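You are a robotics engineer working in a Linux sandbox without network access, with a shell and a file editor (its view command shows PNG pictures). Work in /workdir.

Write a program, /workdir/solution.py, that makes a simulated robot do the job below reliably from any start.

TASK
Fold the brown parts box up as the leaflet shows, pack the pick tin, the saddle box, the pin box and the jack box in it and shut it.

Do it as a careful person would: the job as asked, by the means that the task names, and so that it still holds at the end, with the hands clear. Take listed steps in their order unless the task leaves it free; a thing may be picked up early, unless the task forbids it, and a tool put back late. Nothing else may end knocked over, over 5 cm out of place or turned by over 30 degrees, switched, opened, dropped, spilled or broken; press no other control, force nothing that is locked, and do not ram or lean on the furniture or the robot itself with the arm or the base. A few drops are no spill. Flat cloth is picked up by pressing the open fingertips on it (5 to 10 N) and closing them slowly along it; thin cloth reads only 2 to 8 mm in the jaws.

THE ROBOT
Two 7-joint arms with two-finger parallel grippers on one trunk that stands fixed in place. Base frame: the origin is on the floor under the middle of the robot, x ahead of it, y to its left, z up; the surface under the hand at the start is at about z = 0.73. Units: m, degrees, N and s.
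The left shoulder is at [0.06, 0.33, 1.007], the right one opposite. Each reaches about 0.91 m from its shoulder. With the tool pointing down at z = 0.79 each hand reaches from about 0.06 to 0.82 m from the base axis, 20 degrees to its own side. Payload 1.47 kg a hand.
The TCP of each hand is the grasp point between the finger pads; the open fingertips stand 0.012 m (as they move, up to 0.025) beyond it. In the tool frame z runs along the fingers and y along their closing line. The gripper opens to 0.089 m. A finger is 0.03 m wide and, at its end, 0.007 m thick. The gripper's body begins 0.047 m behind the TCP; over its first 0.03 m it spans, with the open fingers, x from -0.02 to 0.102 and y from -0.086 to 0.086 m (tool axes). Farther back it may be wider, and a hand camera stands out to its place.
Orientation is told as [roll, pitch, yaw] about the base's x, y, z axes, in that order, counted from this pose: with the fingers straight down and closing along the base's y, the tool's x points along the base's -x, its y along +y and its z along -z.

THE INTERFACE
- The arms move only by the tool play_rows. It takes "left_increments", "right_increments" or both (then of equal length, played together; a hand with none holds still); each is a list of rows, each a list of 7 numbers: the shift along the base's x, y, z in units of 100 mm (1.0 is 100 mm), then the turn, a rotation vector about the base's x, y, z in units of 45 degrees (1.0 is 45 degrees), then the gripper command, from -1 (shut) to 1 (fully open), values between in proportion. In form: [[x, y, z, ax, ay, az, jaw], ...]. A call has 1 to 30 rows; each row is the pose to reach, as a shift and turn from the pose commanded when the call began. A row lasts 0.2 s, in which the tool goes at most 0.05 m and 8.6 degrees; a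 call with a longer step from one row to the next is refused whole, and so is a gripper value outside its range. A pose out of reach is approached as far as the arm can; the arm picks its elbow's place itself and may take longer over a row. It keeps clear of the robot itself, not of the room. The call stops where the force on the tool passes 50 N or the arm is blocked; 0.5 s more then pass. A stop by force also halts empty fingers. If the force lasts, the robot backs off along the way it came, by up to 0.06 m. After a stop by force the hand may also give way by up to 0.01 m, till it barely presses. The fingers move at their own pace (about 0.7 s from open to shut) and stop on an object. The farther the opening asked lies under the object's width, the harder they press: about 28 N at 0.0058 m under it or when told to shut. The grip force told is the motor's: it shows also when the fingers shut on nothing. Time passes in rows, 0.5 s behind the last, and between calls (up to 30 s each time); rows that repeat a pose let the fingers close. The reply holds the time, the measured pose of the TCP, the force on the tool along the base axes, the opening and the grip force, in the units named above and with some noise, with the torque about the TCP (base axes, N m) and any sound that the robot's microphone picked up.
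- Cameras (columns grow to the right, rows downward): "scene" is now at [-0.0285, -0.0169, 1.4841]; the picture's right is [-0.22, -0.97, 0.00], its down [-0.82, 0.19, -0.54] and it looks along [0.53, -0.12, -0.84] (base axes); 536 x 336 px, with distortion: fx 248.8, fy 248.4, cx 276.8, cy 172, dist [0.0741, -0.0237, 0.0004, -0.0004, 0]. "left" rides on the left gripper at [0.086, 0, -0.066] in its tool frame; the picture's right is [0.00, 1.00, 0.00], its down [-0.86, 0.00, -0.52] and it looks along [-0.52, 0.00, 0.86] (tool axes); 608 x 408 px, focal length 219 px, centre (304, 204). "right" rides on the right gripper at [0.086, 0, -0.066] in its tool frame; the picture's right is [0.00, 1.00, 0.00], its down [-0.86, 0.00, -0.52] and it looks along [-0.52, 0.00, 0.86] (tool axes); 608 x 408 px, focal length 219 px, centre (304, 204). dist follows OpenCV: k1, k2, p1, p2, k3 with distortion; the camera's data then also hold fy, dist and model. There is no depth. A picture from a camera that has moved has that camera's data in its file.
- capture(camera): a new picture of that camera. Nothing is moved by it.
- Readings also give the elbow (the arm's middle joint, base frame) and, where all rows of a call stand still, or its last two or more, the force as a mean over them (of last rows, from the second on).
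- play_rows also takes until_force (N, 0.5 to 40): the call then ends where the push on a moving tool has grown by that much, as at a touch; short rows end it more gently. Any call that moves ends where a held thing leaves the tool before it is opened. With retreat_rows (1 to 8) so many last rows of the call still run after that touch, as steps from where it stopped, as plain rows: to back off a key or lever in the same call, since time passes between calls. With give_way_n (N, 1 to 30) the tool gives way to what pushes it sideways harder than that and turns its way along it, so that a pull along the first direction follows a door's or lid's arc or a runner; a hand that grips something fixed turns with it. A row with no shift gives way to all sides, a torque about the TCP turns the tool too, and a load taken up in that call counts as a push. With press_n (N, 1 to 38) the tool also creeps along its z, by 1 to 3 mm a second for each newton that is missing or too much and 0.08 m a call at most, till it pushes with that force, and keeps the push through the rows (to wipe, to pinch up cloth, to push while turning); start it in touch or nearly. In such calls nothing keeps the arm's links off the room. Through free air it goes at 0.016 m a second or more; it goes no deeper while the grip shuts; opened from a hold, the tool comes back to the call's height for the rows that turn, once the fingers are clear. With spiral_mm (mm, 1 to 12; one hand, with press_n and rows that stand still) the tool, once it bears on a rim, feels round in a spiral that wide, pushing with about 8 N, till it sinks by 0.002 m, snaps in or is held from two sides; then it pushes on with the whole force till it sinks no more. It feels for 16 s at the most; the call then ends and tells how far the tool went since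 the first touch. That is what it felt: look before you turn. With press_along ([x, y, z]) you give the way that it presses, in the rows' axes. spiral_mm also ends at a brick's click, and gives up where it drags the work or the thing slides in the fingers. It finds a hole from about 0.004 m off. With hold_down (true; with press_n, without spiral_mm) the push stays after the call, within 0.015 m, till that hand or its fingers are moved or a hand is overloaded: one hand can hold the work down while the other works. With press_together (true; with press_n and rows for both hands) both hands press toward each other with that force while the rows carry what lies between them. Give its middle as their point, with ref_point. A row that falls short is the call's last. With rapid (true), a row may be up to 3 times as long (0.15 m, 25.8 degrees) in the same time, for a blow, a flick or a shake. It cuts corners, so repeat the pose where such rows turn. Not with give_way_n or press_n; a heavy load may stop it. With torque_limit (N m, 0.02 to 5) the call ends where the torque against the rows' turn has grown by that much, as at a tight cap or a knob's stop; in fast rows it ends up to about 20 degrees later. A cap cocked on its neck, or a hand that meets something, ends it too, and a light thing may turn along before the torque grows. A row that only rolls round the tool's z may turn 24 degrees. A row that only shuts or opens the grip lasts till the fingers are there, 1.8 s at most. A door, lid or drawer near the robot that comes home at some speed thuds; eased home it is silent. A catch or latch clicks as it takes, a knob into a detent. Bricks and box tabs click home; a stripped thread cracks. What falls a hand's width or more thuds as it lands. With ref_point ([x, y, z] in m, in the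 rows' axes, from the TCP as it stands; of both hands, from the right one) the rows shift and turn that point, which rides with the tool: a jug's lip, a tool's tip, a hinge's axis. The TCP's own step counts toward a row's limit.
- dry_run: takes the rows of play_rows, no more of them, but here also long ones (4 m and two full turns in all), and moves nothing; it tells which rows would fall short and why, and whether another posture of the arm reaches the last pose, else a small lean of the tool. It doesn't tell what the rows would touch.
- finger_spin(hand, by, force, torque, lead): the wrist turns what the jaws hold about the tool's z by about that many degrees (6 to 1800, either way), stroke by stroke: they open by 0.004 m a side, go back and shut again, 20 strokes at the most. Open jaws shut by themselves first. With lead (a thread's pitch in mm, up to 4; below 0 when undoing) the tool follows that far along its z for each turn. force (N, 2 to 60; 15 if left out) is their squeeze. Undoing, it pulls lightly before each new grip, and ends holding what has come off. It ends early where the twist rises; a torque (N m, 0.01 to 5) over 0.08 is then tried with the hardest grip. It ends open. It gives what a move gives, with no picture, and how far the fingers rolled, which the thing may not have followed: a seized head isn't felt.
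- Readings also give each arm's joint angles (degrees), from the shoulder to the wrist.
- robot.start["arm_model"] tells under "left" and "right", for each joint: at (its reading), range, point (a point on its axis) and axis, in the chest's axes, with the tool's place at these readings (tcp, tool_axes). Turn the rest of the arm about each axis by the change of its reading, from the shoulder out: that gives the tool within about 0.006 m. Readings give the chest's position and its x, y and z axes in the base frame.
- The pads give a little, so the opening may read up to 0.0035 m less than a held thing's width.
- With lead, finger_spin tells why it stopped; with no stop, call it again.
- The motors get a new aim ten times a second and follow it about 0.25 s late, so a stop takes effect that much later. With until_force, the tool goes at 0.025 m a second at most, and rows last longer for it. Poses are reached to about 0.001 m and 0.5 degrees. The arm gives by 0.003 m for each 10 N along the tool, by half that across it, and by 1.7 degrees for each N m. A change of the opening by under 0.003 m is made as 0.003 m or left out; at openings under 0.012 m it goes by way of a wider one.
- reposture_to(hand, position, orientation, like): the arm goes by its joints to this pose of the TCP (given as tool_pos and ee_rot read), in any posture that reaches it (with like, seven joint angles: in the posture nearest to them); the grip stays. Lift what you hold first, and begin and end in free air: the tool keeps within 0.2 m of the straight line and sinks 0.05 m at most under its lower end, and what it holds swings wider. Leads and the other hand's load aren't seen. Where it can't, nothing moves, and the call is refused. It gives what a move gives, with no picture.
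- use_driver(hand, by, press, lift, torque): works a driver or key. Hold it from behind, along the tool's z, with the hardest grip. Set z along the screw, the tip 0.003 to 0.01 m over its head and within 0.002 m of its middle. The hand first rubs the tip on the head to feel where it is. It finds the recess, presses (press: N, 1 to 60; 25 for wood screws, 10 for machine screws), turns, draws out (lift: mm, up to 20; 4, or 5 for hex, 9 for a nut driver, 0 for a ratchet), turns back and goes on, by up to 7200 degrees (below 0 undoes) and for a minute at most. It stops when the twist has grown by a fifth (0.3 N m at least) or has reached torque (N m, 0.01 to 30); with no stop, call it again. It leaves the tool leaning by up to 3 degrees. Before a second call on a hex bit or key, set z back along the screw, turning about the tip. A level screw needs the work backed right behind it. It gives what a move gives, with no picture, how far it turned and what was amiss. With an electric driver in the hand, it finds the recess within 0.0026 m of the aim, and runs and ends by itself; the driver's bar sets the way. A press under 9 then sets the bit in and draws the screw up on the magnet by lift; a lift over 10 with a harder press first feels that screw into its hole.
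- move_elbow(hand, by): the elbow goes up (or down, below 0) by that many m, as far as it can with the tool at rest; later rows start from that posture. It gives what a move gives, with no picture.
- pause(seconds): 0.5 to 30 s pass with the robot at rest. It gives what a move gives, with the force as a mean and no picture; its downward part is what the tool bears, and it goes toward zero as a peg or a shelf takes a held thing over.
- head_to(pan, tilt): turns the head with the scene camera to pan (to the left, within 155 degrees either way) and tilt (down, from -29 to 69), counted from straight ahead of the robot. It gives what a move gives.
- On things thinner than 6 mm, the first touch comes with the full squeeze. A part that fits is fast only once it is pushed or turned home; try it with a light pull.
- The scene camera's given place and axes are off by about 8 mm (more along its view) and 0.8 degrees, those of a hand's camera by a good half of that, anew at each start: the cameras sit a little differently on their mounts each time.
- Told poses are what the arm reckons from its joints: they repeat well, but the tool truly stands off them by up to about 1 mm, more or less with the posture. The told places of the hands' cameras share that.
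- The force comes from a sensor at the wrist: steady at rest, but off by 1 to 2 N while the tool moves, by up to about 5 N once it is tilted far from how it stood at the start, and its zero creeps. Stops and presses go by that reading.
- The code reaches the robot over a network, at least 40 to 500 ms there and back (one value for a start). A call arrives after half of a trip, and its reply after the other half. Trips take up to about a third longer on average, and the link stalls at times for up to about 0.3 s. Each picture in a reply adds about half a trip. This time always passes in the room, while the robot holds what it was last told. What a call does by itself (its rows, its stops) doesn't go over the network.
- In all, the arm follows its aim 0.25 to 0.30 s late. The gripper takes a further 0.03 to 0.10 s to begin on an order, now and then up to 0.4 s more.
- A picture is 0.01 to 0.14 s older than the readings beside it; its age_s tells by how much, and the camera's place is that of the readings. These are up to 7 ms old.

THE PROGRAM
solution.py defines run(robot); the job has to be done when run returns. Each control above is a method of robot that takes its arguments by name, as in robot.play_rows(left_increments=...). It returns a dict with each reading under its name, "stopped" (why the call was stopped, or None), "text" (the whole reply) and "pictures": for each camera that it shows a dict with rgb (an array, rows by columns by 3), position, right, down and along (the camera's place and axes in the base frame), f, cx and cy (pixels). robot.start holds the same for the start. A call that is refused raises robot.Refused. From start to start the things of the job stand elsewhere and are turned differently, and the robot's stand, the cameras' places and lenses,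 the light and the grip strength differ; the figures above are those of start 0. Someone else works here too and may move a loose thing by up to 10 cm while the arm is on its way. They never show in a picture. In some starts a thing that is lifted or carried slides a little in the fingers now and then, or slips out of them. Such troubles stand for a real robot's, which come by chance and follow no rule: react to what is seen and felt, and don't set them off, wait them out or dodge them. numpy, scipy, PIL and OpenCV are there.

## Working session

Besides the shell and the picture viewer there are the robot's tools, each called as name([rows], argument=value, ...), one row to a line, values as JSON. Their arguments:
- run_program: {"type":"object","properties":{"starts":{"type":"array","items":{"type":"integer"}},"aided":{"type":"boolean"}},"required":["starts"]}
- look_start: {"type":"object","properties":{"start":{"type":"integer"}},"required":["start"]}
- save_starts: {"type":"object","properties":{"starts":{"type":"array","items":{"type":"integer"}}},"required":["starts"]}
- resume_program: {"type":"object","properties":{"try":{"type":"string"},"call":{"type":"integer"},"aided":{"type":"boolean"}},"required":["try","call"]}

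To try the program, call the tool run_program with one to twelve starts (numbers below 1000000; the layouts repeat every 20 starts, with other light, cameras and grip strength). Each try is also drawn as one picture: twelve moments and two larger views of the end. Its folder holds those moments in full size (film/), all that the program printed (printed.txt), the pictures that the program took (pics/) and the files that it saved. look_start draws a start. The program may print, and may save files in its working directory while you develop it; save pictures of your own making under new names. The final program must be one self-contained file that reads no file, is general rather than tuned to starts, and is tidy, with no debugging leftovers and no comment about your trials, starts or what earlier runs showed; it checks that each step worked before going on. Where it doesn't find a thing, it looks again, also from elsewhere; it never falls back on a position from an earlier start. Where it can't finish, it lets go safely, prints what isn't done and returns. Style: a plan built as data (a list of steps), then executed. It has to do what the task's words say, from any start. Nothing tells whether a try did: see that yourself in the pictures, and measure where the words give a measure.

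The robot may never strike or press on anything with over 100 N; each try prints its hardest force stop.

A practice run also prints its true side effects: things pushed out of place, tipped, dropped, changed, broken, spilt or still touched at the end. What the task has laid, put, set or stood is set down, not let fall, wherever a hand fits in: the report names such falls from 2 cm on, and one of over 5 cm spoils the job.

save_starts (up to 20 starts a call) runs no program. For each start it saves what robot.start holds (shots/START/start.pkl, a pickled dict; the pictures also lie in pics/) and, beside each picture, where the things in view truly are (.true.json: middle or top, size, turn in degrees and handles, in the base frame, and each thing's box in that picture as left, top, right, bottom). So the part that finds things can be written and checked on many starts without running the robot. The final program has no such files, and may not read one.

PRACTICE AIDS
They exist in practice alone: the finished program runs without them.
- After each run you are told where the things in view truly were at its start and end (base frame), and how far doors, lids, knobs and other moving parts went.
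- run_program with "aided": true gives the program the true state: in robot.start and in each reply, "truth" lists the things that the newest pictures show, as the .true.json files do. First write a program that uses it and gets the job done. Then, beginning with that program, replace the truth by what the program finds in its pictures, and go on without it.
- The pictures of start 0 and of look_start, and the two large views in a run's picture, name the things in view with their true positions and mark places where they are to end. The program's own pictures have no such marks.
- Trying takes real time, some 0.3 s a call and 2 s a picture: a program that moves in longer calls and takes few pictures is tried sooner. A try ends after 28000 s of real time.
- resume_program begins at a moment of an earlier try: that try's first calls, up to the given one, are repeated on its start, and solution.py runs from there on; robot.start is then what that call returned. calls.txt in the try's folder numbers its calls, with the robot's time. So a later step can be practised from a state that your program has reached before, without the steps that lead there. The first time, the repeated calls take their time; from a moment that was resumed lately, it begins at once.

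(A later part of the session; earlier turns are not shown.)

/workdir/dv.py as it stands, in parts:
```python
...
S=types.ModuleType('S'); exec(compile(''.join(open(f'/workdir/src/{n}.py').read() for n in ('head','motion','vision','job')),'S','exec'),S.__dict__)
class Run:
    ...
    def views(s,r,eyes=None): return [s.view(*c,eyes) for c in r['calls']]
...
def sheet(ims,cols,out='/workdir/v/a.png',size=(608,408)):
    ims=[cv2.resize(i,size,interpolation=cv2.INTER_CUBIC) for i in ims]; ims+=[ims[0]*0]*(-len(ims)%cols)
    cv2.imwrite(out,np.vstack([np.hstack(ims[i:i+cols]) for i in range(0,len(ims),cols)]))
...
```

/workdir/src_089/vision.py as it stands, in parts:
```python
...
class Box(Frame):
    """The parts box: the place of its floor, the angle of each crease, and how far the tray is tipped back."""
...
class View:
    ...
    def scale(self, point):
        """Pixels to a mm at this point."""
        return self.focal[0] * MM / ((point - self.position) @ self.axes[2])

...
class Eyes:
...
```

View /workdir/runs/089_start63/film.png

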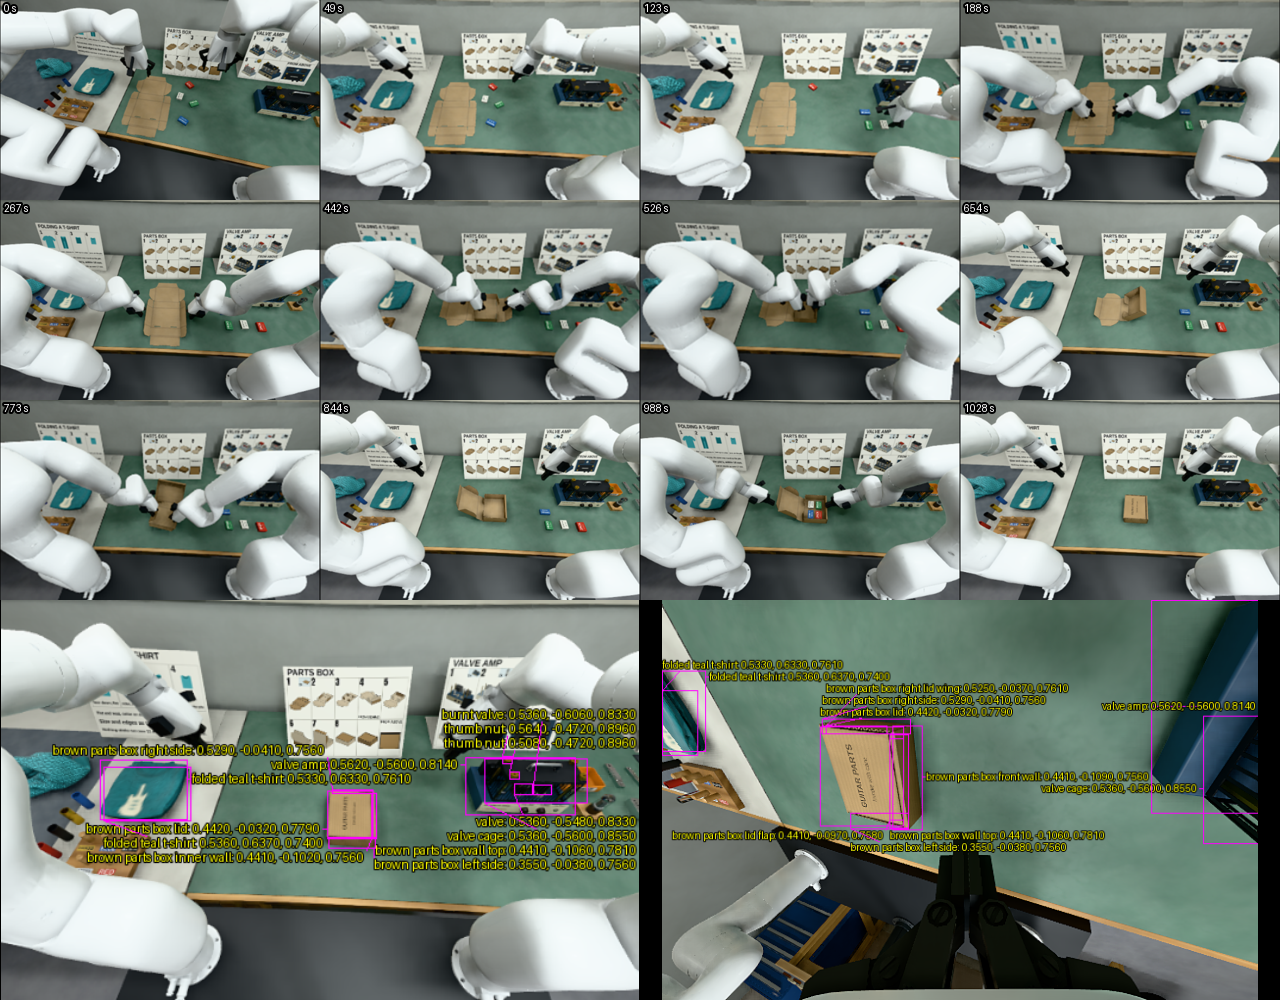

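```bash
cd /workdir && cat src/vision.py
```

```text
# ---------------------------------------------------------------- the things

def mirrored(half):
    return half + [(-x, y) for x, y in half[::-1]]


def paired(name, parent, at, outward, outline):
    """A panel on the blank's right and its mirror image on the left."""
    return {f"{side} {name}": Panel(parent.format(side), (sign * at[0], at[1]), 90 + sign * (outward - 90), [(sign * x, y) for x, y in outline])
            for side, sign in (("left", -1), ("right", 1))}


# The flat blank. Each panel hangs on its parent by a crease through a point, and lies outward from it toward a bearing.
Panel = namedtuple("Panel", "parent at outward outline")
PANELS = {
    "tray": Panel(None, (0, 69.1), -90, mirrored([(88, 69.6), (88, -69.6)])),
    **paired("side", "tray", (86.5, 0), 0, [(85.8, 66), (135.6, 66), (135.6, -66), (85.8, -66)]),
    **paired("back ear", "{} side", (0, 65.6), 90, [(89, 64.5), (89, 121.9), (124.3, 121.9), (133.8, 102), (133.8, 64.5)]),
    **paired("front ear", "{} side", (0, -65.6), -90, [(89, -64.5), (89, -125.9), (124.3, -125.9), (133.8, -105.5), (133.8, -64.5)]),
    "front wall": Panel("tray", (0, -69.1), -90, mirrored([(87.8, -69), (87.8, -119)])),
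    "wall top": Panel("front wall", (0, -118.1), -90, mirrored([(85, -118), (85, -126)])),
    "inner wall": Panel("wall top", (0, -125), -90, mirrored([(84, -123.5), (81.3, -172.6), (66, -172.6), (64, -175.5), (32, -175.5), (30, -172.6)])),
    "back wall": Panel("tray", (0, 69.1), 90, mirrored([(86.5, 68.5), (86.5, 118)])),
    "lid": Panel("back wall", (0, 118), 90, mirrored([(83.2, 118), (83.2, 247.5)])),
    **paired("lid wing", "lid", (82, 0), 0, [(82, 124.5), (94, 128.8), (106, 139), (115.5, 153.3), (123.3, 171), (123.3, 223.5), (82, 240)]),
    "lid flap": Panel("lid", (0, 246), 90, mirrored([(77.7, 246), (65.8, 287)])),
}
NAMES = list(PANELS)
SIDES = {-1: "left side", 1: "right side"}
WINGS = {-1: "left lid wing", 1: "right lid wing"}
EARS = {(-1, 1): "left back ear", (1, 1): "right back ear", (-1, -1): "left front ear", (1, -1): "right front ear"}
ROLL = ("front wall", "wall top", "inner wall")
SPINE = ("tray", "back wall", "lid")
SHUT = {"tray": 0, "back wall": 89, "lid": 91, "lid flap": 88}

# The angles that each crease, or run of creases, may stand at.
CHOICES = {
    **{(name,): [(a,) for a in range(0, 111, 10)] for name in (*SIDES.values(), *WINGS.values(), "lid flap")},
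    **{(name,): [(a,) for a in range(-20, 111, 10)] for name in EARS.values()},
    ROLL: [(a, b, 0) for a in range(0, 61, 10) for b in range(0, 91, 15)] + [(70, 80, 10), (70, 80, 50), (90, 80, 100)],
    SPINE: [(tipped * a, a, b) for a in range(0, 61, 6) for tipped in (0, 1) for b in (0, 10)]
    + [(0, a, b) for a in (45, 60, 75, 90) for b in range(15, 91, 15)],
    tuple(SHUT): [tuple(SHUT.values())],
}


def normalised(vectors):
    return vectors / (np.linalg.norm(vectors, axis=-1, keepdims=True) + 1e-9)


def rim_of(outline, step):
    """Points at about even steps round an outline, and the outward direction at each."""
    corners, points, normals = np.array(outline, float), [], []
    sense = np.sign(cv2.contourArea(corners.astype(np.float32), True))
    for a, b in zip(corners, np.roll(corners, -1, axis=0)):
        length = np.linalg.norm(b - a)
        count = round(length / step)
        points += [a + (b - a) * (k + 0.5) / count for k in range(count)]
        normals += [sense * np.array([b[1] - a[1], a[0] - b[0]]) / length] * count
    return np.array(points), np.array(normals)


class Blank:
    """The blank's panels as masks with one cell a mm, and as points on their faces and rims."""

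    CORNER = np.array([-150, -190])

    def __init__(self):
        self.masks = [cv2.fillPoly(np.zeros((500, 300), np.uint8), [np.int32((panel.outline - self.CORNER - 0.5) * 16)], 1, shift=4) > 0
                      for panel in PANELS.values()]
        rims = [rim_of(panel.outline, 7) for panel in PANELS.values()]
        self.rim_panel = np.concatenate([np.full(len(points), index) for index, (points, _) in enumerate(rims)])
        self.rim, self.outward = (np.pad(np.concatenate(part), ((0, 0), (0, 1))) for part in zip(*rims))
        self.face_panel, rows, columns = np.nonzero(np.array(self.masks)[:, 6::12, 6::12])
        self.face = np.pad(np.c_[columns, rows] * 12 + 6 + self.CORNER, ((0, 0), (0, 1)))

    def covers(self, panel, x, y):
        return self.masks[panel][np.clip(y - self.CORNER[1], 0, 499).astype(int), np.clip(x - self.CORNER[0], 0, 299).astype(int)]


BLANK = Blank()


class Box(Frame):
    """The parts box: the place of its floor, the angle of each crease, and how far the tray is tipped back."""

    def __init__(self, x, y, yaw, angles):
        super().__init__(x, y, yaw)
        self.angles = dict(angles)

    def __getitem__(self, name):
        return self.angles.get(name, 0.0)

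    @property
    def tipped(self):
        return self["tray"] > 20

    def bent(self, angles):
        return Box(*self.origin[:2], self.yaw, {**self.angles, **angles})

    def outline(self):
        """Corner points that span the box, in its own frame."""
        front = -75 if self["front wall"] > 60 else -175
        return np.array([(x * s, y, 0) for s in (-1, 1) for x, y in ((83, front), (125, max(front, -125)), (123, 222), (70, 287))])

    @cached_property
    def frames(self):
        """For each panel, the turn and the shift that take the middle of its card from the flat blank to its place."""
        frames = {None: (self.axes, self.point(0, 0, 1.5))}
        for name, panel in PANELS.items():
            turn = cv2.Rodrigues(np.radians(self[name]) * np.r_[unit(panel.outward - 90), 0])[0]
            (axes, shift), at = frames[panel.parent], np.r_[panel.at, 0] * MM
            frames[name] = axes @ turn, shift + axes @ (at - turn @ at)
        return tuple(np.array(part) for part in zip(*(frames[name] for name in NAMES)))

    def placed(self, panels, points):
        turns, shifts = self.frames
        return np.einsum("nij,nj->ni", turns[panels], points * MM) + shifts[panels]

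    def hit(self, eye, rays):
        """The panel that each ray from the eye meets first, or -1."""
        panels, depths = np.full(len(rays), -1), np.full(len(rays), np.inf)
        for index, (turn, shift) in enumerate(zip(*self.frames)):
            start, (x, y, z) = (eye - shift) @ turn / MM, turn.T @ rays.T
            far = (np.array([[1.3], [-1.3]]) - start[2]) / np.where(z == 0, 1e-9, z)
            met = BLANK.covers(index, start[0] + far * x, start[1] + far * y).any(axis=0) & (far[0] > 0) & (far[0] < depths)
            panels[met], depths[met] = index, far[0, met]
        return panels

    def contour(self, view):
        """The rim points that outline the box in a view: their panels, places in the blank, pixels and outward directions."""
        panels, rim = BLANK.rim_panel, BLANK.rim
        middle, inner, along = (view.project(self.placed(panels, p)) for p in (rim, rim - BLANK.outward, rim + np.cross(BLANK.outward, UP)))
        normals = normalised((along - middle)[:, ::-1] * (1, -1))
        normals *= np.sign(np.sum(normals * (middle - inner), axis=1, keepdims=True))
        face = np.sign(np.sum(normals * (view.project(self.placed(panels, rim + UP)) - middle), axis=1))
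        rim = rim + 1.5 * face[:, None] * UP
        pixels = view.project(self.placed(panels, rim))
        met = self.hit(view.position, view.rays(np.concatenate([pixels + normals * k for k in (-1, 1.5, 4)]))).reshape(3, -1)
        free = (met[0] >= 0) & (met[1] < 0) & (met[2] < 0) & view.shows(pixels, 5)
        return panels[free], rim[free], pixels[free], normals[free]


class Part(Frame):
    def __init__(self, x, y, yaw, size):
        super().__init__(x, y, yaw)
        self.size = size

    def placed(self, points):
        return self.origin + points @ self.axes.T * MM

    def contour(self, view):
        """The points that outline the part in a view, and the outward direction in the picture at each."""
        corners = np.array(list(product((-0.5, 0.5), (-0.5, 0.5), (0, 1)))) * self.size
        pixels = view.project(self.placed(corners))
        hull = cv2.convexHull(pixels.astype(np.float32), returnPoints=False)[:, 0]
        rim, normals = [], []
        for a, b in zip(hull, np.roll(hull, -1)):
            parts = np.linspace(0.17, 0.83, int(np.linalg.norm(corners[b] - corners[a]) // 7))
            rim += [corners[a] + part * (corners[b] - corners[a]) for part in parts]
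            normals += [normalised((pixels[b] - pixels[a])[::-1] * (1, -1))] * len(parts)
        return self.placed(np.array(rim)), np.array(normals)


# ---------------------------------------------------------------- the cameras

class View:
    """One picture, with its camera's place as corrected by the mount: a shift (mm) and a turn in the camera's axes."""

    def __init__(self, camera, picture, mount):
        self.camera, self.mount = camera, mount
        self.told = np.array(picture["position"], float), np.array([picture["right"], picture["down"], picture["along"]], float)
        self.focal = np.array([picture["f"], picture.get("fy") or picture["f"]])
        self.centre = np.array([picture["cx"], picture["cy"]]) - 0.5
        self.dist = picture.get("dist")
        self.rgb = np.asarray(picture["rgb"], np.float32)
        smooth = np.log(cv2.GaussianBlur(self.rgb, (0, 0), 0.8) + 2)
        tint = smooth[..., [0, 2]] - smooth[..., [1]]
        greenish = (tint[..., 0] < -0.12) & (tint[..., 1] < 0.02) & (smooth[..., 1] > 4)
        self.tint = tint - np.median(tint[greenish], axis=0)
        self.light = smooth[..., 1] - np.median(smooth[..., 1][greenish])
        self.mat = (np.linalg.norm(self.tint, axis=2) < 0.11) & (self.light > -1)
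        red, blue = self.tint[..., 0], self.tint[..., 1]
        self.card = (red > 0.25) & (red < 0.75) & (red - blue > 0.36) & (blue < -0.04) & (self.light > -1.5)
        self.plain = (red - blue < 0.26) & (self.light > -1.1)

    def coloured(self, name):
        """The pixels that have this part's colour."""
        red, blue, light = self.tint[..., 0], self.tint[..., 1], self.light
        return {"jack box": (red + 0.45 * blue > 0.48) & (light > -2),
                "saddle box": (blue - 0.3 * red > 0.24) & (red < 0.15) & (light > -1.5),
                "pick tin": (red < -0.12 + 0.35 * np.minimum(light, 0)) & (blue < 0) & (light > -1.5),
                "pin box": (np.hypot(red - 0.27, blue - 0.06) < 0.12) & (light > -0.6)}[name]

    @property
    def position(self):
        return self.told[0] + self.mount[:3] * MM @ self.told[1]

    @property
    def axes(self):
        return cv2.Rodrigues(np.radians(self.mount[3:]))[0] @ self.told[1]

    def distorted(self, points):
        if self.dist is None:
            return points
        (k1, k2, p1, p2, k3), x, y = self.dist, points[..., 0], points[..., 1]
        r2 = np.minimum(x * x + y * y, 2.5)
        scale = 1 + r2 * (k1 + r2 * (k2 + r2 * k3))
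        return np.stack([x * scale + 2 * p1 * x * y + p2 * (r2 + 2 * x * x), y * scale + p1 * (r2 + 2 * y * y) + 2 * p2 * x * y], -1)

    def project(self, points):
        local = (points - self.position) @ self.axes.T
        return self.distorted(local[..., :2] / np.maximum(local[..., 2:], 1e-3)) * self.focal + self.centre

    def rays(self, pixels):
        seen = points = np.clip((pixels - self.centre) / self.focal, -2, 2)
        for _ in range(4):
            points = points + seen - self.distorted(points)
        return np.c_[points, np.ones(len(points))] @ self.axes

    def ground(self, rays):
        """Where these rays meet the table's plane."""
        return self.position + rays * (self.position[2] - TABLE) / np.maximum(-rays[:, 2:], 1e-3)

    def scale(self, point):
        """Pixels to a mm at this point."""
        return self.focal[0] * MM / ((point - self.position) @ self.axes[2])

    def shows(self, pixels, margin=0):
        return np.all((pixels >= margin) & (pixels < np.array(self.rgb.shape[1::-1]) - 1 - margin), axis=-1)

    @staticmethod
    def sample(image, pixels):
        flat = np.clip(pixels, -1e4, 1e4).astype(np.float32)
        return cv2.remap(image.astype(np.float32), flat[..., 0], flat[..., 1], cv2.INTER_LINEAR)

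    def edges(self, mask, pixels, normals, reach):
        """How far along each normal, within reach (pixels), the masked thing ends, and whether it clearly does so."""
        steps, rows = np.arange(-reach - 4, reach + 4.1, 0.5), np.arange(len(pixels))[:, None]
        lines = pixels[:, None] + steps[:, None] * normals[:, None]
        drop = cv2.filter2D(self.sample(mask, lines), -1, np.array([[1] * 6 + [0] + [-1] * 6]) / 6)[:, 8:-8]
        best = np.argmax(drop - 0.03 * np.abs(steps[8:-8]), axis=1)[:, None]
        sideways = normals[:, None, ::-1] * (1, -1)
        colours = np.mean([self.sample(self.rgb, lines[rows, best + np.arange(17)] + k * sideways) for k in (-1, 0, 1)], axis=0)
        inside, outside = colours[:, :3].mean(axis=1) + 1, colours[:, -3:].mean(axis=1) + 1
        hue = normalised(normalised(outside) - normalised(inside))
        rises = np.diff(np.einsum("nkc,nc->nk", colours, hue), axis=1).clip(0)
        offsets = steps[8 + best[:, 0]] + rises ** 2 @ np.arange(-3.75, 4, 0.5) / (np.sum(rises ** 2, axis=1) + 1e-9)
        return offsets, (drop[rows, best][:, 0] > 0.6) & (np.sum((outside - inside) * hue, axis=1) > 8)


class Mat:
    """The free part of the green mat: its near edge, its far end at the leaflet, and the room round each place."""

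    STEP, X, Y = 0.005, np.arange(0.1, 1.0, 0.005), np.arange(-0.7, 0.6, 0.005)

    def __init__(self, views, box, parts):
        grid = np.stack(np.meshgrid(self.X, self.Y, [TABLE], indexing="ij"), -1)[:, :, 0]
        mat = np.any([v.sample(v.mat, v.project(grid)) > 0.5 for v in views], axis=0)
        mat = cv2.morphologyEx(mat.astype(np.uint8), cv2.MORPH_OPEN, np.ones((5, 5), np.uint8)) > 0
        middle = np.abs(self.Y + 0.2) < 0.2
        self.near = self.X[np.argmax(mat[:, middle].mean(axis=1) > 0.3)]
        local = box.local(grid)
        free = mat | (grid[..., 0] < self.near + 0.02) | ((np.abs(local[..., 0]) < 150) & (np.abs(local[..., 1] - 56) < 245))
        for part in parts:
            free |= np.linalg.norm(grid[..., :2] - part.origin[:2] - (0.007, 0), axis=2) < 0.055
        taken = cv2.morphologyEx((~free).astype(np.uint8), cv2.MORPH_OPEN, np.ones((9, 9), np.uint8))
        self.distances = cv2.distanceTransform(1 - taken, cv2.DIST_L2, 5) * self.STEP
        ahead = taken[:, np.abs(self.Y - 0.02) < 0.2].any(axis=1) & (self.X > self.near + 0.3)
        self.far = self.X[np.argmax(ahead)] if ahead.any() else self.X[-1]

    def room(self, points):
        """The distance (m) from each point to the nearest thing that stands on or beside the mat."""
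        cells = np.round((points[..., :2] - (self.X[0], self.Y[0])) / self.STEP).astype(int).clip(0, np.array(self.distances.shape) - 1)
        return self.distances[cells[..., 0], cells[..., 1]]


class Evidence:
    """A thinned set of the views' pixels round the box, against which a shape of the box is rated."""

    def __init__(self, views, box, on_wood):
        self.samples = []
        for view in views:
            stride = 2 if view.camera == "scene" else 4
            rows, columns = np.mgrid[:view.rgb.shape[0]:stride, :view.rgb.shape[1]:stride].reshape(2, -1)
            rays, toward = view.rays(np.c_[columns, rows]), box.point(0, 55, 40) - view.position
            near = np.linalg.norm(np.cross(rays, toward), axis=1) < 0.27 * np.linalg.norm(rays, axis=1)
            beside = cv2.dilate(view.card.astype(np.uint8), np.ones((31, 31))) > 0
            card, plain, light, beside = (image[rows, columns] for image in (view.card, view.plain, view.light, beside))
            sparse = (rows + columns) % (4 * stride) == 0
            keep = near & (card | plain) & (beside | sparse) & ~on_wood(view, rays)
            self.samples.append((view.position, rays[keep], card[keep], light[keep]))

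    def misfit(self, box):
        """The count of pixels that contradict this shape, by their colour or by an uneven shade within a panel."""
        total = 0
        for eye, rays, card, light in self.samples:
            panels = box.hit(eye, rays)
            total += np.sum((panels >= 0) != card)
            panels, light = panels[card & (panels >= 0)], light[card & (panels >= 0)]
            shade = np.bincount(panels, light) / np.maximum(np.bincount(panels), 1)
            total += 0.6 * np.minimum(((light - shade[panels]) / 0.3) ** 2, 1).sum()
        return total

    def likeliest(self, box, bent):
        """The box with each crease at the angle that fits best; those in bent are changed more readily."""
        misfit = self.misfit(box)
        for names in sorted(CHOICES, key=lambda names: -np.isin(names, bent).mean()):
            shapes = [box.bent(dict(zip(names, angles))) for angles in CHOICES[names]]
            misfits = [self.misfit(shape) for shape in shapes]
            if misfit - min(misfits) > (12 if set(names) & set(bent) else 40):
                box, misfit = shapes[np.argmin(misfits)], min(misfits)
        return box


def adjust(residuals, values, belief, spread):
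    """Robust least squares, from the values on, with each held to a belief within its spread."""
    for _ in range(2):
        errors, step = residuals(values), np.zeros(len(values))
        slopes = np.array([(residuals(values + 0.02 * change) - errors) / 0.02 for change in np.eye(len(values))])
        for scale in (4, 2, 1, 0.7, 0.7):
            weighted = slopes / (1 + ((errors + step @ slopes) / scale) ** 2)
            step = -np.linalg.solve(weighted @ slopes.T + np.diag(spread ** -2.0), weighted @ errors + (values - belief) / spread ** 2)
        values = values + step
    return values


class Eyes:
    def __init__(self, robot):
        self.robot, self.mounts = robot, {camera: np.zeros(6) for camera in ("scene", *HANDS)}
        self.table_edge = -1.0

    def on_wood(self, view, rays):
        """Whether these rays end on the table's near edge, which has the card's colour."""
        return np.abs(view.ground(rays)[:, 0] - self.table_edge + 0.015) < 0.027

    def view(self, camera):
        return View(camera, self.robot.capture(camera=camera)["pictures"][camera], self.mounts[camera])

    def fit(self, views, box, spreads, give=0.35, reaches=(9, 5, 2.5)):
        """Draws the box's outline onto the card's edges, by its place, the creases in spreads and the cameras' mounts.

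        Returns the share of the outline that then lies on an edge, and the box.
        """
        def unpack(values):
            mounts = dict(zip(self.mounts, values[3 + len(spreads):].reshape(-1, 6)))
            for view in views:
                view.mount = mounts[view.camera]
            return Box(*values[:2] * MM, wrap(values[2]), {**box.angles, **dict(zip(spreads, values[3:]))})

        def residuals(values):
            shape = unpack(values)
            return np.concatenate([np.sum((view.project(shape.placed(panels, rim)) - pixels) * normals, axis=1)
                                   for view, panels, rim, pixels, normals in matches])

        values = belief = np.concatenate([box.origin[:2] / MM, [box.yaw], [box[name] for name in spreads], *self.mounts.values()])
        spread = np.r_[50, 50, 20, list(spreads.values()), give * np.tile([4, 4, 4, 0.4, 0.4, 0.4], len(self.mounts))]
        for reach in reaches:
            matches, count = [], 0
            for view in views:
                panels, rim, pixels, normals = unpack(values).contour(view)
                if len(pixels):
                    offsets, clear = view.edges(view.card, pixels, normals, reach)
                    behind = view.sample(view.light, (pixels + (offsets[:, None] + 3) * normals)[None])[0]
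                    telling = (behind > -0.8) & ~self.on_wood(view, view.rays(pixels))
                    use, count = clear & telling, count + telling.sum()
                    matches.append((view, panels[use], rim[use], (pixels + offsets[:, None] * normals)[use], normals[use]))
            if sum(len(match[1]) for match in matches) < 30:
                return 0, box
            values = adjust(residuals, values, belief, spread)
        return np.sum(np.abs(residuals(values)) < 1) / count, unpack(values)

    @staticmethod
    def search(views, box, unknown):
        """The likeliest places of a box of this shape anywhere on the table, leaving out the panels that are unknown."""
        step, span, rise = 0.008, 40, 0.02
        xs, ys = np.arange(0.2 - span * step, 0.85 + span * step, step), np.arange(-0.4 - span * step, 0.5 + span * step, step)
        known = ~np.isin(BLANK.face_panel, [NAMES.index(name) for name in unknown if name not in SPINE])
        points = Box(0, 0, 0, box.angles).placed(BLANK.face_panel[known], BLANK.face[known])[::2]
        levels = np.round((points[:, 2] - TABLE) / rise).astype(int).clip(0)
        grids = [np.stack(np.meshgrid(xs, ys, [TABLE + 0.002 + level * rise], indexing="ij"), -1)[:, :, 0] for level in range(levels.max() + 1)]
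        votes = [sum(v.sample(v.card - 2.0 * v.mat, v.project(grid)) for v in views) for grid in grids]
        found = []
        for yaw in range(-180, 180, 6):
            cells = np.round((points @ rot("z", yaw).T)[:, :2] / step).astype(int) + span
            total = sum(votes[level][i:i + len(xs) - 2 * span, j:j + len(ys) - 2 * span] for level, (i, j) in zip(levels, cells))
            i, j = np.unravel_index(total.argmax(), total.shape)
            found.append((total[i, j], Box(xs[i + span], ys[j + span], yaw, box.angles)))
        best = []
        for _, place in sorted(found, key=lambda f: -f[0]):
            if all(abs(wrap(place.yaw - other.yaw)) > 25 for other in best):
                best.append(place)
        return best[:4]

    def fit_creases(self, views, box, bent):
        spreads = {name: 12.0 if name in bent and name != "inner wall" else 2.0 for name in NAMES}
        spreads.update(dict.fromkeys(SPINE, 12.0) if box.tipped else {"tray": 0.1})
        return self.fit(views, box, spreads)

    def shape(self, views, box, bent):
        """Tries the creases at all their angles and fits the place and the angles closely, in turns; returns what fit does."""
        evidence = Evidence(views, box, self.on_wood)
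        share, box = self.fit_creases(views, evidence.likeliest(box, bent), bent)
        for _ in range(2):
            better = evidence.likeliest(box, bent)
            if better is box:
                break
            share, box = self.fit_creases(views, better, bent)
        return share, box

    def find_box(self, views, old, bent=()):
        """The box near where it was, else anywhere on the table, else None; bent names the creases that have been worked on."""
        if old is None:
            found = [self.fit(views, place, {}, 2, (14, 9, 5, 2.5)) for place in self.search(views, Box(0, 0, 0, {}), ())]
        else:
            found = [self.shape(views, old, bent)]
            if found[0][0] < 0.8:
                shapes = [old]
                if old["back wall"] > 20 or "back wall" in bent:
                    shapes += [old.bent(dict(zip(SPINE, angles))) for angles in ((0, 43, 8), (43, 43, 8), (0, 89, 91))]
                places = [self.fit(views, place, {}) for shape in shapes for place in self.search(views, shape, bent)]
                found += [self.shape(views, place, bent) for _, place in sorted(places, key=lambda f: -f[0])[:2]]
        share, box = max(found, key=lambda f: f[0])
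        return self.fit(views, box, {}, 0.35 if old else 2, (2.5,))[1] if share > 0.6 else None

    def calibrate(self, views, box):
        """Finds how the cameras sit on their mounts, from views of the flat blank from several sides."""
        share, box = self.fit(views, box, {}, 1.5, (14, 10, 6, 3, 2))
        if share < 0.7:
            raise Trouble("the views of the blank do not agree")
        self.mounts = {view.camera: view.mount for view in views}
        return box

    @staticmethod
    def fit_part(views, name, place):
        """The pose near a place at which the part's outline has the most contrast; returns that contrast (0 to 1) too."""
        rounding = (2, 2, 1) if name == "pick tin" else 0
        part = Part(*place[:2], 0, np.subtract(PARTS[name], rounding))
        masks = [cv2.GaussianBlur(view.coloured(name).astype(np.float32), (0, 0), 0.8) for view in views]
        for step, count, turns, filling in ((2.0, 10, range(0, 180, 6), 0.4), (0.7, 5, range(-6, 7), 0)):
            shifts, found = np.array(list(product(*[range(-count, count + 1)] * 2, [0]))) * step * MM, []
            for turn in turns:
                trial, total = Part(*part.origin[:2], part.yaw + turn, part.size), 0
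                for view, mask in zip(views, masks):
                    points, normals = trial.contour(view)
                    pixels, reach = view.project(points + shifts[:, None]), max(1, 1.3 * step * view.scale(place))
                    inner, outer = (view.sample(view.rgb, pixels + k * normals) for k in (-reach, reach))
                    contrast = np.linalg.norm(inner - outer, axis=2) / (np.linalg.norm(inner + outer, axis=2) + 40)
                    spilt = np.maximum(*(view.sample(mask, pixels + k * normals) for k in (reach + 1.5, reach + 4)))
                    worth = contrast / (contrast + 0.06) * (1 - spilt) + filling * view.sample(mask, pixels - (reach + 0.5) * normals)
                    total += np.mean(worth * view.shows(pixels, 3), axis=1) / len(views)
                found.append((total.max(), Part(*(trial.origin + shifts[total.argmax()])[:2], trial.yaw, part.size)))
            share, part = max(found, key=lambda f: f[0])
        return share, Part(*part.origin[:2], part.yaw, PARTS[name])

    def find_part(self, views, name, mat=None):
        """A part by its colour, with mat or card round it, and by its outline; None if it is not in sight."""
        step = 0.003
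        grid = np.stack(np.meshgrid(np.arange(0.15, 0.9, step), np.arange(-0.66, 0.48, step), [TABLE + 0.014], indexing="ij"), -1)[:, :, 0]
        radius = np.hypot(*np.mgrid[-18:19, -18:19]) * step / MM
        middle, ring = (zone / zone.sum() for zone in (radius < 20, (radius > 44) & (radius < 54)))
        spots, ruled_out = [], mat.room(grid) < 0.012 if mat else False
        for view in views:
            pixels = view.project(grid)
            coloured, green, card = (view.sample(mask, pixels) for mask in (view.coloured(name), view.mat, view.card))
            whole = cv2.erode(view.shows(pixels).astype(np.uint8), (radius < 38).astype(np.uint8))
            spots.append(cv2.filter2D(coloured, -1, middle - 2 * ring).clip(0) * whole * (cv2.filter2D(green + card, -1, ring) > 0.35))
            ruled_out |= cv2.filter2D(green, -1, middle) > 0.95
        total, found = sum(spots) * ~ruled_out, []
        for _ in range(2):
            at = np.unravel_index(total.argmax(), total.shape)
            seeing = [view for view, spot in zip(views, spots) if spot[at] > 0.2]
            if seeing and total[at]:
                contrast, part = self.fit_part(seeing, name, grid[at])
                if contrast > 0.35:
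                    found.append((contrast * total[at], part))
            total = total * (np.linalg.norm(grid - grid[at], axis=2) > 0.06)
        return max(found, key=lambda f: f[0])[1] if found else None

    @staticmethod
    def moved(before, now, box):
        """Whether card has given way to mat, or mat to card, between two pictures of the box from one place."""
        changed = ((before.card & now.mat) | (before.mat & now.card)).astype(np.uint8)
        area = cv2.morphologyEx(changed, cv2.MORPH_OPEN, np.ones((2, 2), np.uint8)).sum() / now.scale(box.origin) ** 2
        return area > 1200
```

```bash
cd /workdir && cat src/log.py; ls runs/089_start63 runs/089_start63/pics | head -40; grep -n "^#39[0-9]\|^#40[0-9]\|^#41[0-7]" runs/089_start63/log.txt | cut -c1-150
```

```text
# ================================================================ development only
import pickle, time
np.set_printoptions(precision=1, suppress=True, linewidth=200)
SH={'left side':'LS','right side':'RS','left front ear':'LFE','right front ear':'RFE','left back ear':'LBE','right back ear':'RBE','front wall':'FW','wall top':'WT','inner wall':'IW','back wall':'BW','lid':'LID','left lid wing':'LW','right lid wing':'RW','lid flap':'FL','tray':'TR'}
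LOG=open('log.txt','w'); REC=[]; KNOWN={}; ST={'n':0,'t':0,'step':'','job':None}
def log(*a): print(*a,file=LOG,flush=True)
class Logged:
    def __init__(s,robot): s.r=robot; s.start=robot.start; s.Refused=robot.Refused
    def __getattr__(s,n):
        def call(**k):
            r=getattr(s.r,n)(**k); ST['n']+=1
            if n=='dry_run': return r
            ST['t']=r.get('time_s',ST['t']); ST['reply']=r
            T=things(r); ch={k:T[k]['now'] for k in SH if k in T and abs(T[k]['now']-KNOWN.get(k,0))>1.5}; KNOWN.update({k:T[k]['now'] for k in SH if k in T})
            if n not in ('capture','dry_run'):
                import inspect
                where='/'.join(f'{f.function}' for f in inspect.stack()[1:7][::-1] if f.function not in ('play','move','carry_out','run','_co','carry'))
                log(f"#{ST['n']} {r.get('time_s')} {where} {[a for a in k if 'incr' not in a] or ''} {r.get('stopped') or ''} "+' '.join(f"\n     {h[0]} q={np.round(r[h+'_joint angles']).astype(int).tolist()} p={np.round(np.array(r[h+'_tool_pos'])*1e3,1).tolist()} f={r[h+'_ft_force']} o={r[h+'_opening']*1e3:.1f}" for h in HANDS if h+'_increments' in k or k.get('hand')==h or n=='pause' or 'press_n' in k or 'limit' in str(r.get('stopped')))+' '+str({a:v for a,v in r.items() if not any(w in a for w in ('left_','right_','time_s','chest','head','text','pictures','truth','stopped','joints allow'))} or ''))
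            if 'heard' in r.get('text',''): log('     HEARD',re.findall(r'heard:.*',r['text']),n)
            if ch: log('     T '+' '.join(f'{SH[k]}={v:.0f}' for k,v in ch.items()),[round(c*1e3) for c in T['brown parts box']['centre']]+[T['brown parts box']['yaw'],T['brown parts box']['tilt']] if 'brown parts box' in T else '')
            return r
        return call
def things(r):
    t=r.get('truth') or []
    return {x['name'].replace('brown parts box ',''):x for x in (t['things'] if isinstance(t,dict) else t) if x['name'].startswith('brown parts') or x['name'] in PARTS}
_view=Eyes.view
def view(self,camera):
    v=_view(self,camera); v.truth=things(ST['reply']); v.call=ST['n']; return v
Eyes.view=view
def true_box(views,old):
    T={}
    for v in views: T.update(v.truth)
    if 'brown parts box' not in T: return None
    b=T['brown parts box']; ang=dict(old.angles) if old else {}; ang.update(KNOWN)
    ang.update({k:T[k]['now'] for k in SH if k in T}); ang['tray']=b['tilt']
    flat={'left side':(-86.5,0),'right side':(86.5,0),'back wall':(0,69.1),'front wall':(0,-69.1)}
    lid={'back wall':(0,69.1),'lid':(0,118),'left lid wing':(-82,182),'right lid wing':(82,182),'lid flap':(0,246)}
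    P=lid if b['tilt']>10 else {**flat,**lid} if abs(ang.get('back wall',0))+abs(ang.get('lid',0))<3 else flat
    pts=[(v,T[k]['pivot'][:2]) for k,v in P.items() if k in T]+([((0,0),b['centre'][:2])] if b['tilt']<=10 else [])
    if not pts: pts=[((0,69.1-69.1*unit(b['tilt'])[0]),b['centre'][:2])]
    a=np.array([p[0] for p in pts])*MM; c=np.array([p[1] for p in pts]); am,cm=a.mean(0),c.mean(0); H=(a-am).T@(c-cm); yaw=b['yaw']
    if len(pts)>2: yaw+=np.clip(wrap(np.degrees(np.arctan2(H[0,1]-H[1,0],H[0,0]+H[1,1]))-yaw),-.5,.5)
    return Box(*(cm-rot('z',yaw)[:2,:2]@am),yaw,ang)
def true_part(views,name):
    for v in views:
        if name in v.truth:
            t=v.truth[name]
            if t['tilt']>10: log('TILTED',t)
            return Part(*t['centre'][:2],t['yaw'],PARTS[name])
def record(kind,views,**more):
    REC.append(dict(kind=kind,step=ST['step'],calls=[(v.call,v.camera) for v in views],truth=[v.truth for v in views],**more)); pickle.dump(REC,open('rec.pkl','wb'))
def plain(b): return b and (b.origin[0],b.origin[1],b.yaw,dict(b.angles))
SEEN={}
def state(b):
    now={SH[k]:round(v) for k,v in b.angles.items() if k in SH and abs(v-SEEN.get(SH[k],0))>2.5}; SEEN.update(now)
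    return f"({b.origin[0]*1e3:.0f},{b.origin[1]*1e3:.0f},{b.yaw:.0f}) "+' '.join(f'{k}={v}' for k,v in now.items())
_fb,_fp,_cal,_mv,_fit,_search=Eyes.find_box,Eyes.find_part,Eyes.calibrate,Eyes.moved,Eyes.fit,Eyes.search
def fit(self,*a,**k):
    r=_fit(self,*a,**k); ST['share']=r[0]; return r
def search(*a):
    ST['searched']=True; return _search(*a)
def versus(b,t):
    if t is None: return ''
    e=(b.origin-t.origin)[:2]*1e3
    return f" | err {e[0]:.1f},{e[1]:.1f},{wrap(b.yaw-t.yaw):.1f} "+' '.join(f'{SH[k]}={t[k]:.0f}{b[k]-t[k]:+.0f}' for k in SH if abs(b[k]-t[k])>(4.5 if 'ear' not in k and k not in ROLL[1:] else 22))
def find_box(self,views,old,bent=()):
    ST['searched']=False; b=_fb(self,views,old,bent); t=true_box(views,None); record('box',views,old=plain(old),true=plain(t),bent=bent,got=plain(b))
    log('LOOK',ST['step'],'|',b and state(b)+f" s{ST['share']:.2f}"+' SEARCH'*ST['searched']+versus(b,t)); return b
def find_part(self,views,name,mat=None):
    p=_fp(self,views,name,mat); t=true_part(views,name); record('part',views,name=name,got=p and (*p.origin[:2],p.yaw))
    e=p and t and np.r_[(p.origin-t.origin)[:2]*1e3,wrap(p.yaw-t.yaw,180)]
    if p is None or len(views)==1 or t and (np.linalg.norm(e[:2])>8 or abs(e[2])>10): log('PART',name,len(views),p and np.r_[p.origin[:2]*1e3,p.yaw],'err',e,'true',t and t.origin[:2]*1e3)
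    return p
def calibrate(self,views,box):
    t=true_box(views,None); record('cal',views,true=plain(t),old=plain(box)); b=_cal(self,views,box); log('CAL',f"s{ST['share']:.2f}",versus(b,t)); return b
def moved(before,now,box):
    m=_mv(before,now,box); record('moved',[before,now],moved=m,box=plain(box))
    if m: log('MOVED',now.camera)
    return m
Eyes.find_box,Eyes.find_part,Eyes.calibrate,Eyes.moved,Eyes.fit,Eyes.search=find_box,find_part,calibrate,staticmethod(moved),fit,staticmethod(search)
_co=Job.carry_out
def carry(self,step):
    ST['step']=step.name; ST['job']=self; log(f"== {step.name} (after call {ST['n']})")
    pickle.dump(dict(box=plain(self.box),mat=self.mat and self.mat.__dict__,clicks=self.arms.clicks,bends=self.wing_bends,call=ST['n'],eyes={k:v for k,v in self.eyes.__dict__.items() if k!='robot'}),open(f'step{PLAN.index(step):02d}.pkl','wb'))
    ok=_co(self,step)
    if step is PLAN[0] and ok: log(f'mat {self.mat.near:.3f} {self.mat.far:.3f}')
    return ok
Job.carry_out=carry
_run=run
def run(robot):
    robot=Logged(robot)
    if RESUME:
        d=pickle.load(open(f'/workdir/runs/{RESUME[0]}/step{RESUME[1]:02d}.pkl','rb')); job=Job(robot); ST['n']=d['call']
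        job.box=Box(*d['box']); job.mat=Mat.__new__(Mat); job.mat.__dict__.update(d['mat']); job.arms.clicks=d.get('clicks',0); job.wing_bends=d['bends']; job.eyes.__dict__.update(d['eyes']); job.look()
        for step in PLAN[RESUME[1]:STOP]:
            if not job.carry_out(step): print('FAILED',step.name); break
    else:
        if STOP: del PLAN[STOP:]
        _run(robot)
    print('sim',round(ST['t']),'calls',ST['n'])
runs/089_start63:
calls.txt
film
film.png
log.txt
pics
printed.txt
rec.pkl
solution.py
step00.pkl
step01.pkl
step02.pkl
step03.pkl
step04.pkl
step05.pkl
step06.pkl
step07.pkl
step08.pkl
step09.pkl
step10.pkl
step11.pkl
step12.pkl
step13.pkl
step14.pkl
step15.pkl
step16.pkl
step17.pkl
step18.pkl
step19.pkl
step20.pkl
step21.pkl
step22.pkl
step23.pkl
step24.pkl
step25.pkl
step26.pkl
step27.pkl
step28.pkl

runs/089_start63/pics:
764:#390 799.6 set_tray_down/grab/pinch   
767:#391 803.6 set_tray_down/drag   
770:#392 806.7 set_tray_down   
773:#393 808.9 set_tray_down/release   
776:#394 814.0 look/withdraw/go   
779:#395 815.7 look/straighten ['hand', 'position', 'orientation', 'like']  
784:#399 822.9 press_tabs_home/approach/go   
787:#401 824.9 let_go   
789:#402 829.2 look/withdraw/go   
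792:#403 830.4 look/straighten ['hand', 'position', 'orientation', 'like']  
795:#407 837.5 press_tabs_home/approach/go   
798:#409 839.5 let_go   
800:#410 843.0 look/withdraw/go   
803:#411 844.3 look/straighten ['hand', 'position', 'orientation', 'like']  
806:#415 851.3 press_tabs_home/approach/go   
808:#417 853.7 press_tabs_home/press   
```

```bash
cd /workdir && ls runs/089_start63/pics | tail -70 | tr '\n' ' '; cat lib0.py | head -60; python3 - <<'E'
import pickle
R=pickle.load(open('runs/089_start63/rec.pkl','rb'))
for r in R:
    if r['kind']=='moved': print(r['step'],r['calls'],r['moved'])
E
```

```text
443_scene.json 443_scene.png 444_left.json 444_left.png 445_right.json 445_right.png 447_left.json 447_left.png 451_scene.json 451_scene.png 452_left.json 452_left.png 453_right.json 453_right.png 455_left.json 455_left.png 464_scene.json 464_scene.png 465_left.json 465_left.png 466_right.json 466_right.png 468_right.json 468_right.png 473_left.json 473_left.png 481_scene.json 481_scene.png 482_left.json 482_left.png 483_right.json 483_right.png 485_right.json 485_right.png 490_left.json 490_left.png 499_scene.json 499_scene.png 500_left.json 500_left.png 501_right.json 501_right.png 503_right.json 503_right.png 508_left.json 508_left.png 516_scene.json 516_scene.png 517_left.json 517_left.png 518_right.json 518_right.png 520_right.json 520_right.png 525_left.json 525_left.png 533_scene.json 533_scene.png 534_left.json 534_left.png 535_right.json 535_right.png 537_scene.json 537_scene.png 554_scene.json 554_scene.png 555_left.json 555_left.png 556_right.json 556_right.png import numpy as np, cv2, pickle, json
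from scipy.spatial.transform import Rotation as Rot
R0=np.diag([-1.,1,-1])
def rpy2R(o): return Rot.from_euler('xyz',o,degrees=True).as_matrix()@R0
def R2rpy(R): return Rot.from_matrix(R@R0.T).as_euler('xyz',degrees=True)
def rz(a): return Rot.from_euler('z',a,degrees=True).as_matrix()
def rx(a): return Rot.from_euler('x',a,degrees=True).as_matrix()
def ry(a): return Rot.from_euler('y',a,degrees=True).as_matrix()
def project(p,X):
    d=np.asarray(X,float)-p['position']
    z=d@p['along']; x=d@p['right']/z; y=d@p['down']/z
    if 'dist' in p and p.get('dist') is not None:
        k1,k2,p1,p2,k3=p['dist']; r2=x*x+y*y; s=1+k1*r2+k2*r2**2+k3*r2**3
        x,y=x*s+2*p1*x*y+p2*(r2+2*x*x), y*s+p1*(r2+2*y*y)+2*p2*x*y
    return np.stack([p['f']*x+p['cx'],p.get('fy',p['f'])*y+p['cy']],-1),z
def rectify(p,O,U,V,ur,vr,res):
    u=np.arange(ur[0],ur[1],res); v=np.arange(vr[1],vr[0],-res)
    X=O+u[None,:,None]*np.array(U)+v[:,None,None]*np.array(V)
    uv,z=project(p,X); uv[z<=0]=-10
    return cv2.remap(np.ascontiguousarray(p['rgb'][...,::-1]),uv[...,0].astype('f4')-.5,uv[...,1].astype('f4')-.5,cv2.INTER_CUBIC)
def grid(im,ur,vr,res,step=0.01,col=(0,255,255)):
    im=im.copy(); o=im.copy()
    for u in np.arange(np.ceil(ur[0]/step-1e-6)*step,ur[1],step):
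        x=int(round((u-ur[0])/res)); cv2.line(o,(x,0),(x,im.shape[0]),col,1)
    for v in np.arange(np.ceil(vr[0]/step-1e-6)*step,vr[1],step):
        y=int(round((vr[1]-v)/res)); cv2.line(o,(0,y),(im.shape[1],y),col,1)
    im=cv2.addWeighted(im,.75,o,.25,0)
    for u in np.arange(np.ceil(ur[0]/step/2-1e-6)*step*2,ur[1],step*2):
        cv2.putText(im,f'{u*1000:.0f}',(int((u-ur[0])/res)-8,10),0,.35,(0,0,255),1)
    for v in np.arange(np.ceil(vr[0]/step/2-1e-6)*step*2,vr[1],step*2):
        cv2.putText(im,f'{v*1000:.0f}',(0,int((vr[1]-v)/res)+4),0,.35,(0,0,255),1)
    return im
raise the first side [(81, 'right'), (87, 'right')] False
raise the second side [(110, 'left'), (115, 'left')] False
crease the sides [(136, 'scene'), (140, 'scene')] False
turn the front to the right hand [(147, 'left'), (150, 'left')] False
fold the back ears in [(158, 'left'), (161, 'left')] False
fold the front ears in [(178, 'right'), (180, 'right')] False
crease the wall top [(198, 'right'), (200, 'right')] False
raise the front wall [(228, 'right'), (230, 'right')] False
raise the front wall [(226, 'scene'), (236, 'scene')] False
roll the inner wall into its slots [(247, 'right'), (249, 'right')] False
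press the tabs home [(267, 'left'), (270, 'left')] False
fold the back wall up [(281, 'right'), (283, 'right')] False
fold the lid's flap [(301, 'left'), (304, 'left')] False
turn the wings to the hands [(325, 'right'), (327, 'right')] False
fold the left lid wing [(336, 'right'), (338, 'right')] False
fold the right lid wing [(361, 'left'), (364, 'left')] False
set the tray down [(386, 'right'), (388, 'right')] False
make sure of the tabs [(397, 'left'), (400, 'left')] True
make sure of the tabs [(405, 'left'), (408, 'left')] True
make sure of the tabs [(413, 'left'), (416, 'left')] False
pack the pick tin [(426, 'left'), (434, 'left')] False
pack the saddle box [(443, 'left'), (451, 'left')] False
pack the pin box [(461, 'left'), (469, 'left')] False
pack the jack box [(478, 'left'), (486, 'left')] False
shut the lid [(494, 'scene'), (498, 'scene')] False
```

```bash
cd /workdir && cat dv.py | head -60; ls runs/089_start63/pics | grep png | tail -52 | head -20 | tr '\n' ' '; grep -n capture runs/089_start63/calls.txt | tail -48 | head -16
```

```text
"offline helpers"
import sys,pickle,json,glob,types,os,time,numpy as np,cv2
np.set_printoptions(precision=1,suppress=True,linewidth=200)
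S=types.ModuleType('S'); exec(compile(''.join(open(f'/workdir/src/{n}.py').read() for n in ('head','motion','vision','job')),'S','exec'),S.__dict__)
class Run:
    def __init__(s,name):
        s.name=name=str(name); s.dir='/workdir/runs/'+name if '_' in name else glob.glob(f'/workdir/runs/{int(name):03d}_*')[0]; s.rec=pickle.load(open(s.dir+'/rec.pkl','rb'))
        calls=[int(l.split()[0]) for l in open(s.dir+'/calls.txt') if l.split() and l.split()[-1]=='capture']
        files=sorted((f for f in glob.glob(s.dir+'/pics/*.png') if not os.path.basename(f).startswith('000')),key=lambda f:int(os.path.basename(f).split('_')[0]))
        s.files=dict(zip(calls[::-1],files[::-1])); s.cache={}
    def picture(s,call):
        f=s.files[call]; p=json.load(open(f[:-4]+'.json')); p['rgb']=cv2.imread(f)[...,::-1].copy(); return p
    def view(s,call,cam,eyes=None):
        assert s.files[call].endswith(cam+'.png'),(call,cam,s.files[call])
        return S.View(cam,s.picture(call),*([eyes.mounts[cam]] if eyes else []))
    def views(s,r,eyes=None): return [s.view(*c,eyes) for c in r['calls']]
    def find(s,step,kind='box',k=-1): return [r for r in s.rec if r['kind']==kind and r['step'].startswith(step)][k]
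def sheet(ims,cols,out='/workdir/v/a.png',size=(608,408)):
    ims=[cv2.resize(i,size,interpolation=cv2.INTER_CUBIC) for i in ims]; ims+=[ims[0]*0]*(-len(ims)%cols)
    cv2.imwrite(out,np.vstack([np.hstack(ims[i:i+cols]) for i in range(0,len(ims),cols)]))
FULL=['074_start9','077_start2','077_start4','077_start6','078_start8','078_start10','078_start15','078_start16','078_start18']
def draw(v,b,zoom=2,crop=True,size=(640,440)):
    im=cv2.resize(v.rgb[...,::-1].astype(np.uint8),None,fx=4,fy=4,interpolation=cv2.INTER_CUBIC); allp=[]
    for i,p in enumerate(S.PANELS.values()):
        q=v.project(b.placed(np.full(len(p.outline),i),np.c_[p.outline,np.zeros(len(p.outline))])); allp.append(q)
        cv2.polylines(im,[np.int32((np.clip(q,-2e3,2e3)+.5)*4)],True,(255,0,255),2 if v.camera!='scene' else 1,cv2.LINE_AA)
    if crop:
        q=np.concatenate(allp); lo=np.maximum(q.min(0)-20,0).astype(int)*4; hi=(q.max(0)+20).astype(int)*4; im=im[lo[1]:hi[1],lo[0]:hi[0]]
    return cv2.resize(im,size,interpolation=cv2.INTER_AREA)
SH={'left side':'LS','right side':'RS','left front ear':'LFE','right front ear':'RFE','left back ear':'LBE','right back ear':'RBE','front wall':'FW','wall top':'WT','inner wall':'IW','back wall':'BW','lid':'LID','left lid wing':'LW','right lid wing':'RW','lid flap':'FL','tray':'TR'}
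def calibrated(R):
    r=R.find('find',kind='cal'); E=S.Eyes(None); t=S.Box(*r['true'][:3],{}); E.calibrate(R.views(r,E),t); E.table_edge=float([l for l in open(R.dir+'/log.txt') if l.startswith('mat ')][0].split()[1]); return E
class Plot:
    def __init__(s,xl,yl,size=(500,400)):
        s.xl,s.yl,s.size=xl,yl,size; s.im=np.full((size[1],size[0],3),255,np.uint8)
        for x in np.arange(np.ceil(xl[0]*5),xl[1]*5)/5: p=s.at(x,yl[0]); cv2.line(s.im,(p[0],0),(p[0],size[1]),(220,)*3); cv2.putText(s.im,f'{x:.1f}',(p[0]-10,size[1]-4),0,.35,(0,0,0))
        for y in np.arange(np.ceil(yl[0]*5),yl[1]*5)/5: p=s.at(xl[0],y); cv2.line(s.im,(0,p[1]),(size[0],p[1]),(220,)*3); cv2.putText(s.im,f'{y:.1f}',(2,p[1]),0,.35,(0,0,0))
    def at(s,x,y): return int((x-s.xl[0])/(s.xl[1]-s.xl[0])*s.size[0]),int((s.yl[1]-y)/(s.yl[1]-s.yl[0])*s.size[1])
    def plot(s,X,Y,c):
        for x,y in zip(X,Y): cv2.circle(s.im,s.at(x,y),1,{'b':(255,0,0),'r':(0,0,255),'g':(0,160,0),'k':(0,0,0),'m':(255,0,255),'c':(200,200,0),'y':(0,170,255)}[c],-1)
def drawm(v,b,E,size=(950,650)):
    im=cv2.resize(v.rgb[...,::-1].astype(np.uint8),None,fx=4,fy=4,interpolation=cv2.INTER_CUBIC); p,r,px,n=b.contour(v); off,ok=v.edges(v.card,px,n,3)
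    for a,nn,o,k in zip(px,n,off,ok):
        cv2.circle(im,tuple(np.int32((a+.5)*4)),2,(255,0,255) if k else (0,0,0),-1)
        if k: cv2.line(im,tuple(np.int32((a+.5)*4)),tuple(np.int32((a+nn*o*5+.5)*4)),(0,255,255),2)
    lo=np.maximum(px.min(0)-12,0).astype(int)*4; hi=(px.max(0)+12).astype(int)*4
    return cv2.resize(im[lo[1]:hi[1],lo[0]:hi[0]],size,interpolation=cv2.INTER_AREA)
364_right.png 371_scene.png 372_left.png 373_right.png 375_right.png 398_scene.png 399_left.png 400_right.png 402_left.png 423_scene.png 424_left.png 425_right.png 427_right.png 435_scene.png 436_left.png 437_right.png 439_left.png 443_scene.png 444_left.png 445_right.png 338:338 685.5 s capture
360:360 733.7 s capture
361:361 734.0 s capture
362:362 734.3 s capture
364:364 742.3 s capture
384:384 789.0 s capture
385:385 789.3 s capture
386:386 789.6 s capture
388:388 795.9 s capture
396:396 815.9 s capture
397:397 816.2 s capture
398:398 816.5 s capture
400:400 823.0 s capture
404:404 830.6 s capture
405:405 830.9 s capture
406:406 831.2 s capture
```

```bash
cd /workdir && cat > t18.py <<'E'
from dv import *
R=Run('089_start63')
pk=pickle.load(open(R.dir+'/step23.pkl','rb')); E=S.Eyes(None); E.__dict__.update(pk['eyes'])
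ims=[]
for r in R.rec:
    if r['kind']=='moved' and r['step'].startswith('make'):
        a,b=R.views(r,E); box=S.Box(*r['box'])
        ch=((a.card&b.mat)|(a.mat&b.card)).astype(np.uint8); ch=cv2.morphologyEx(ch,cv2.MORPH_OPEN,np.ones((2,2),np.uint8))
        print(ch.sum()/b.scale(box.origin)**2, a.position,b.position, np.abs(a.position-b.position)*1e3)
        d=b.rgb[...,::-1].astype(np.uint8).copy(); d[ch>0]=(255,0,255)
        ims+=[a.rgb[...,::-1].astype(np.uint8),d]
sheet(ims[:4],2)
E
python3 t18.py
```

```text
1398.5062860054984 [0.6 0.4 1. ] [0.6 0.4 1. ] [0.  0.  0.1]
1229.8177603339457 [0.6 0.4 1. ] [0.6 0.4 1. ] [0.1 0.4 0. ]
1159.5603001898185 [0.6 0.4 1. ] [0.6 0.4 1. ] [0. 0. 0.]
```

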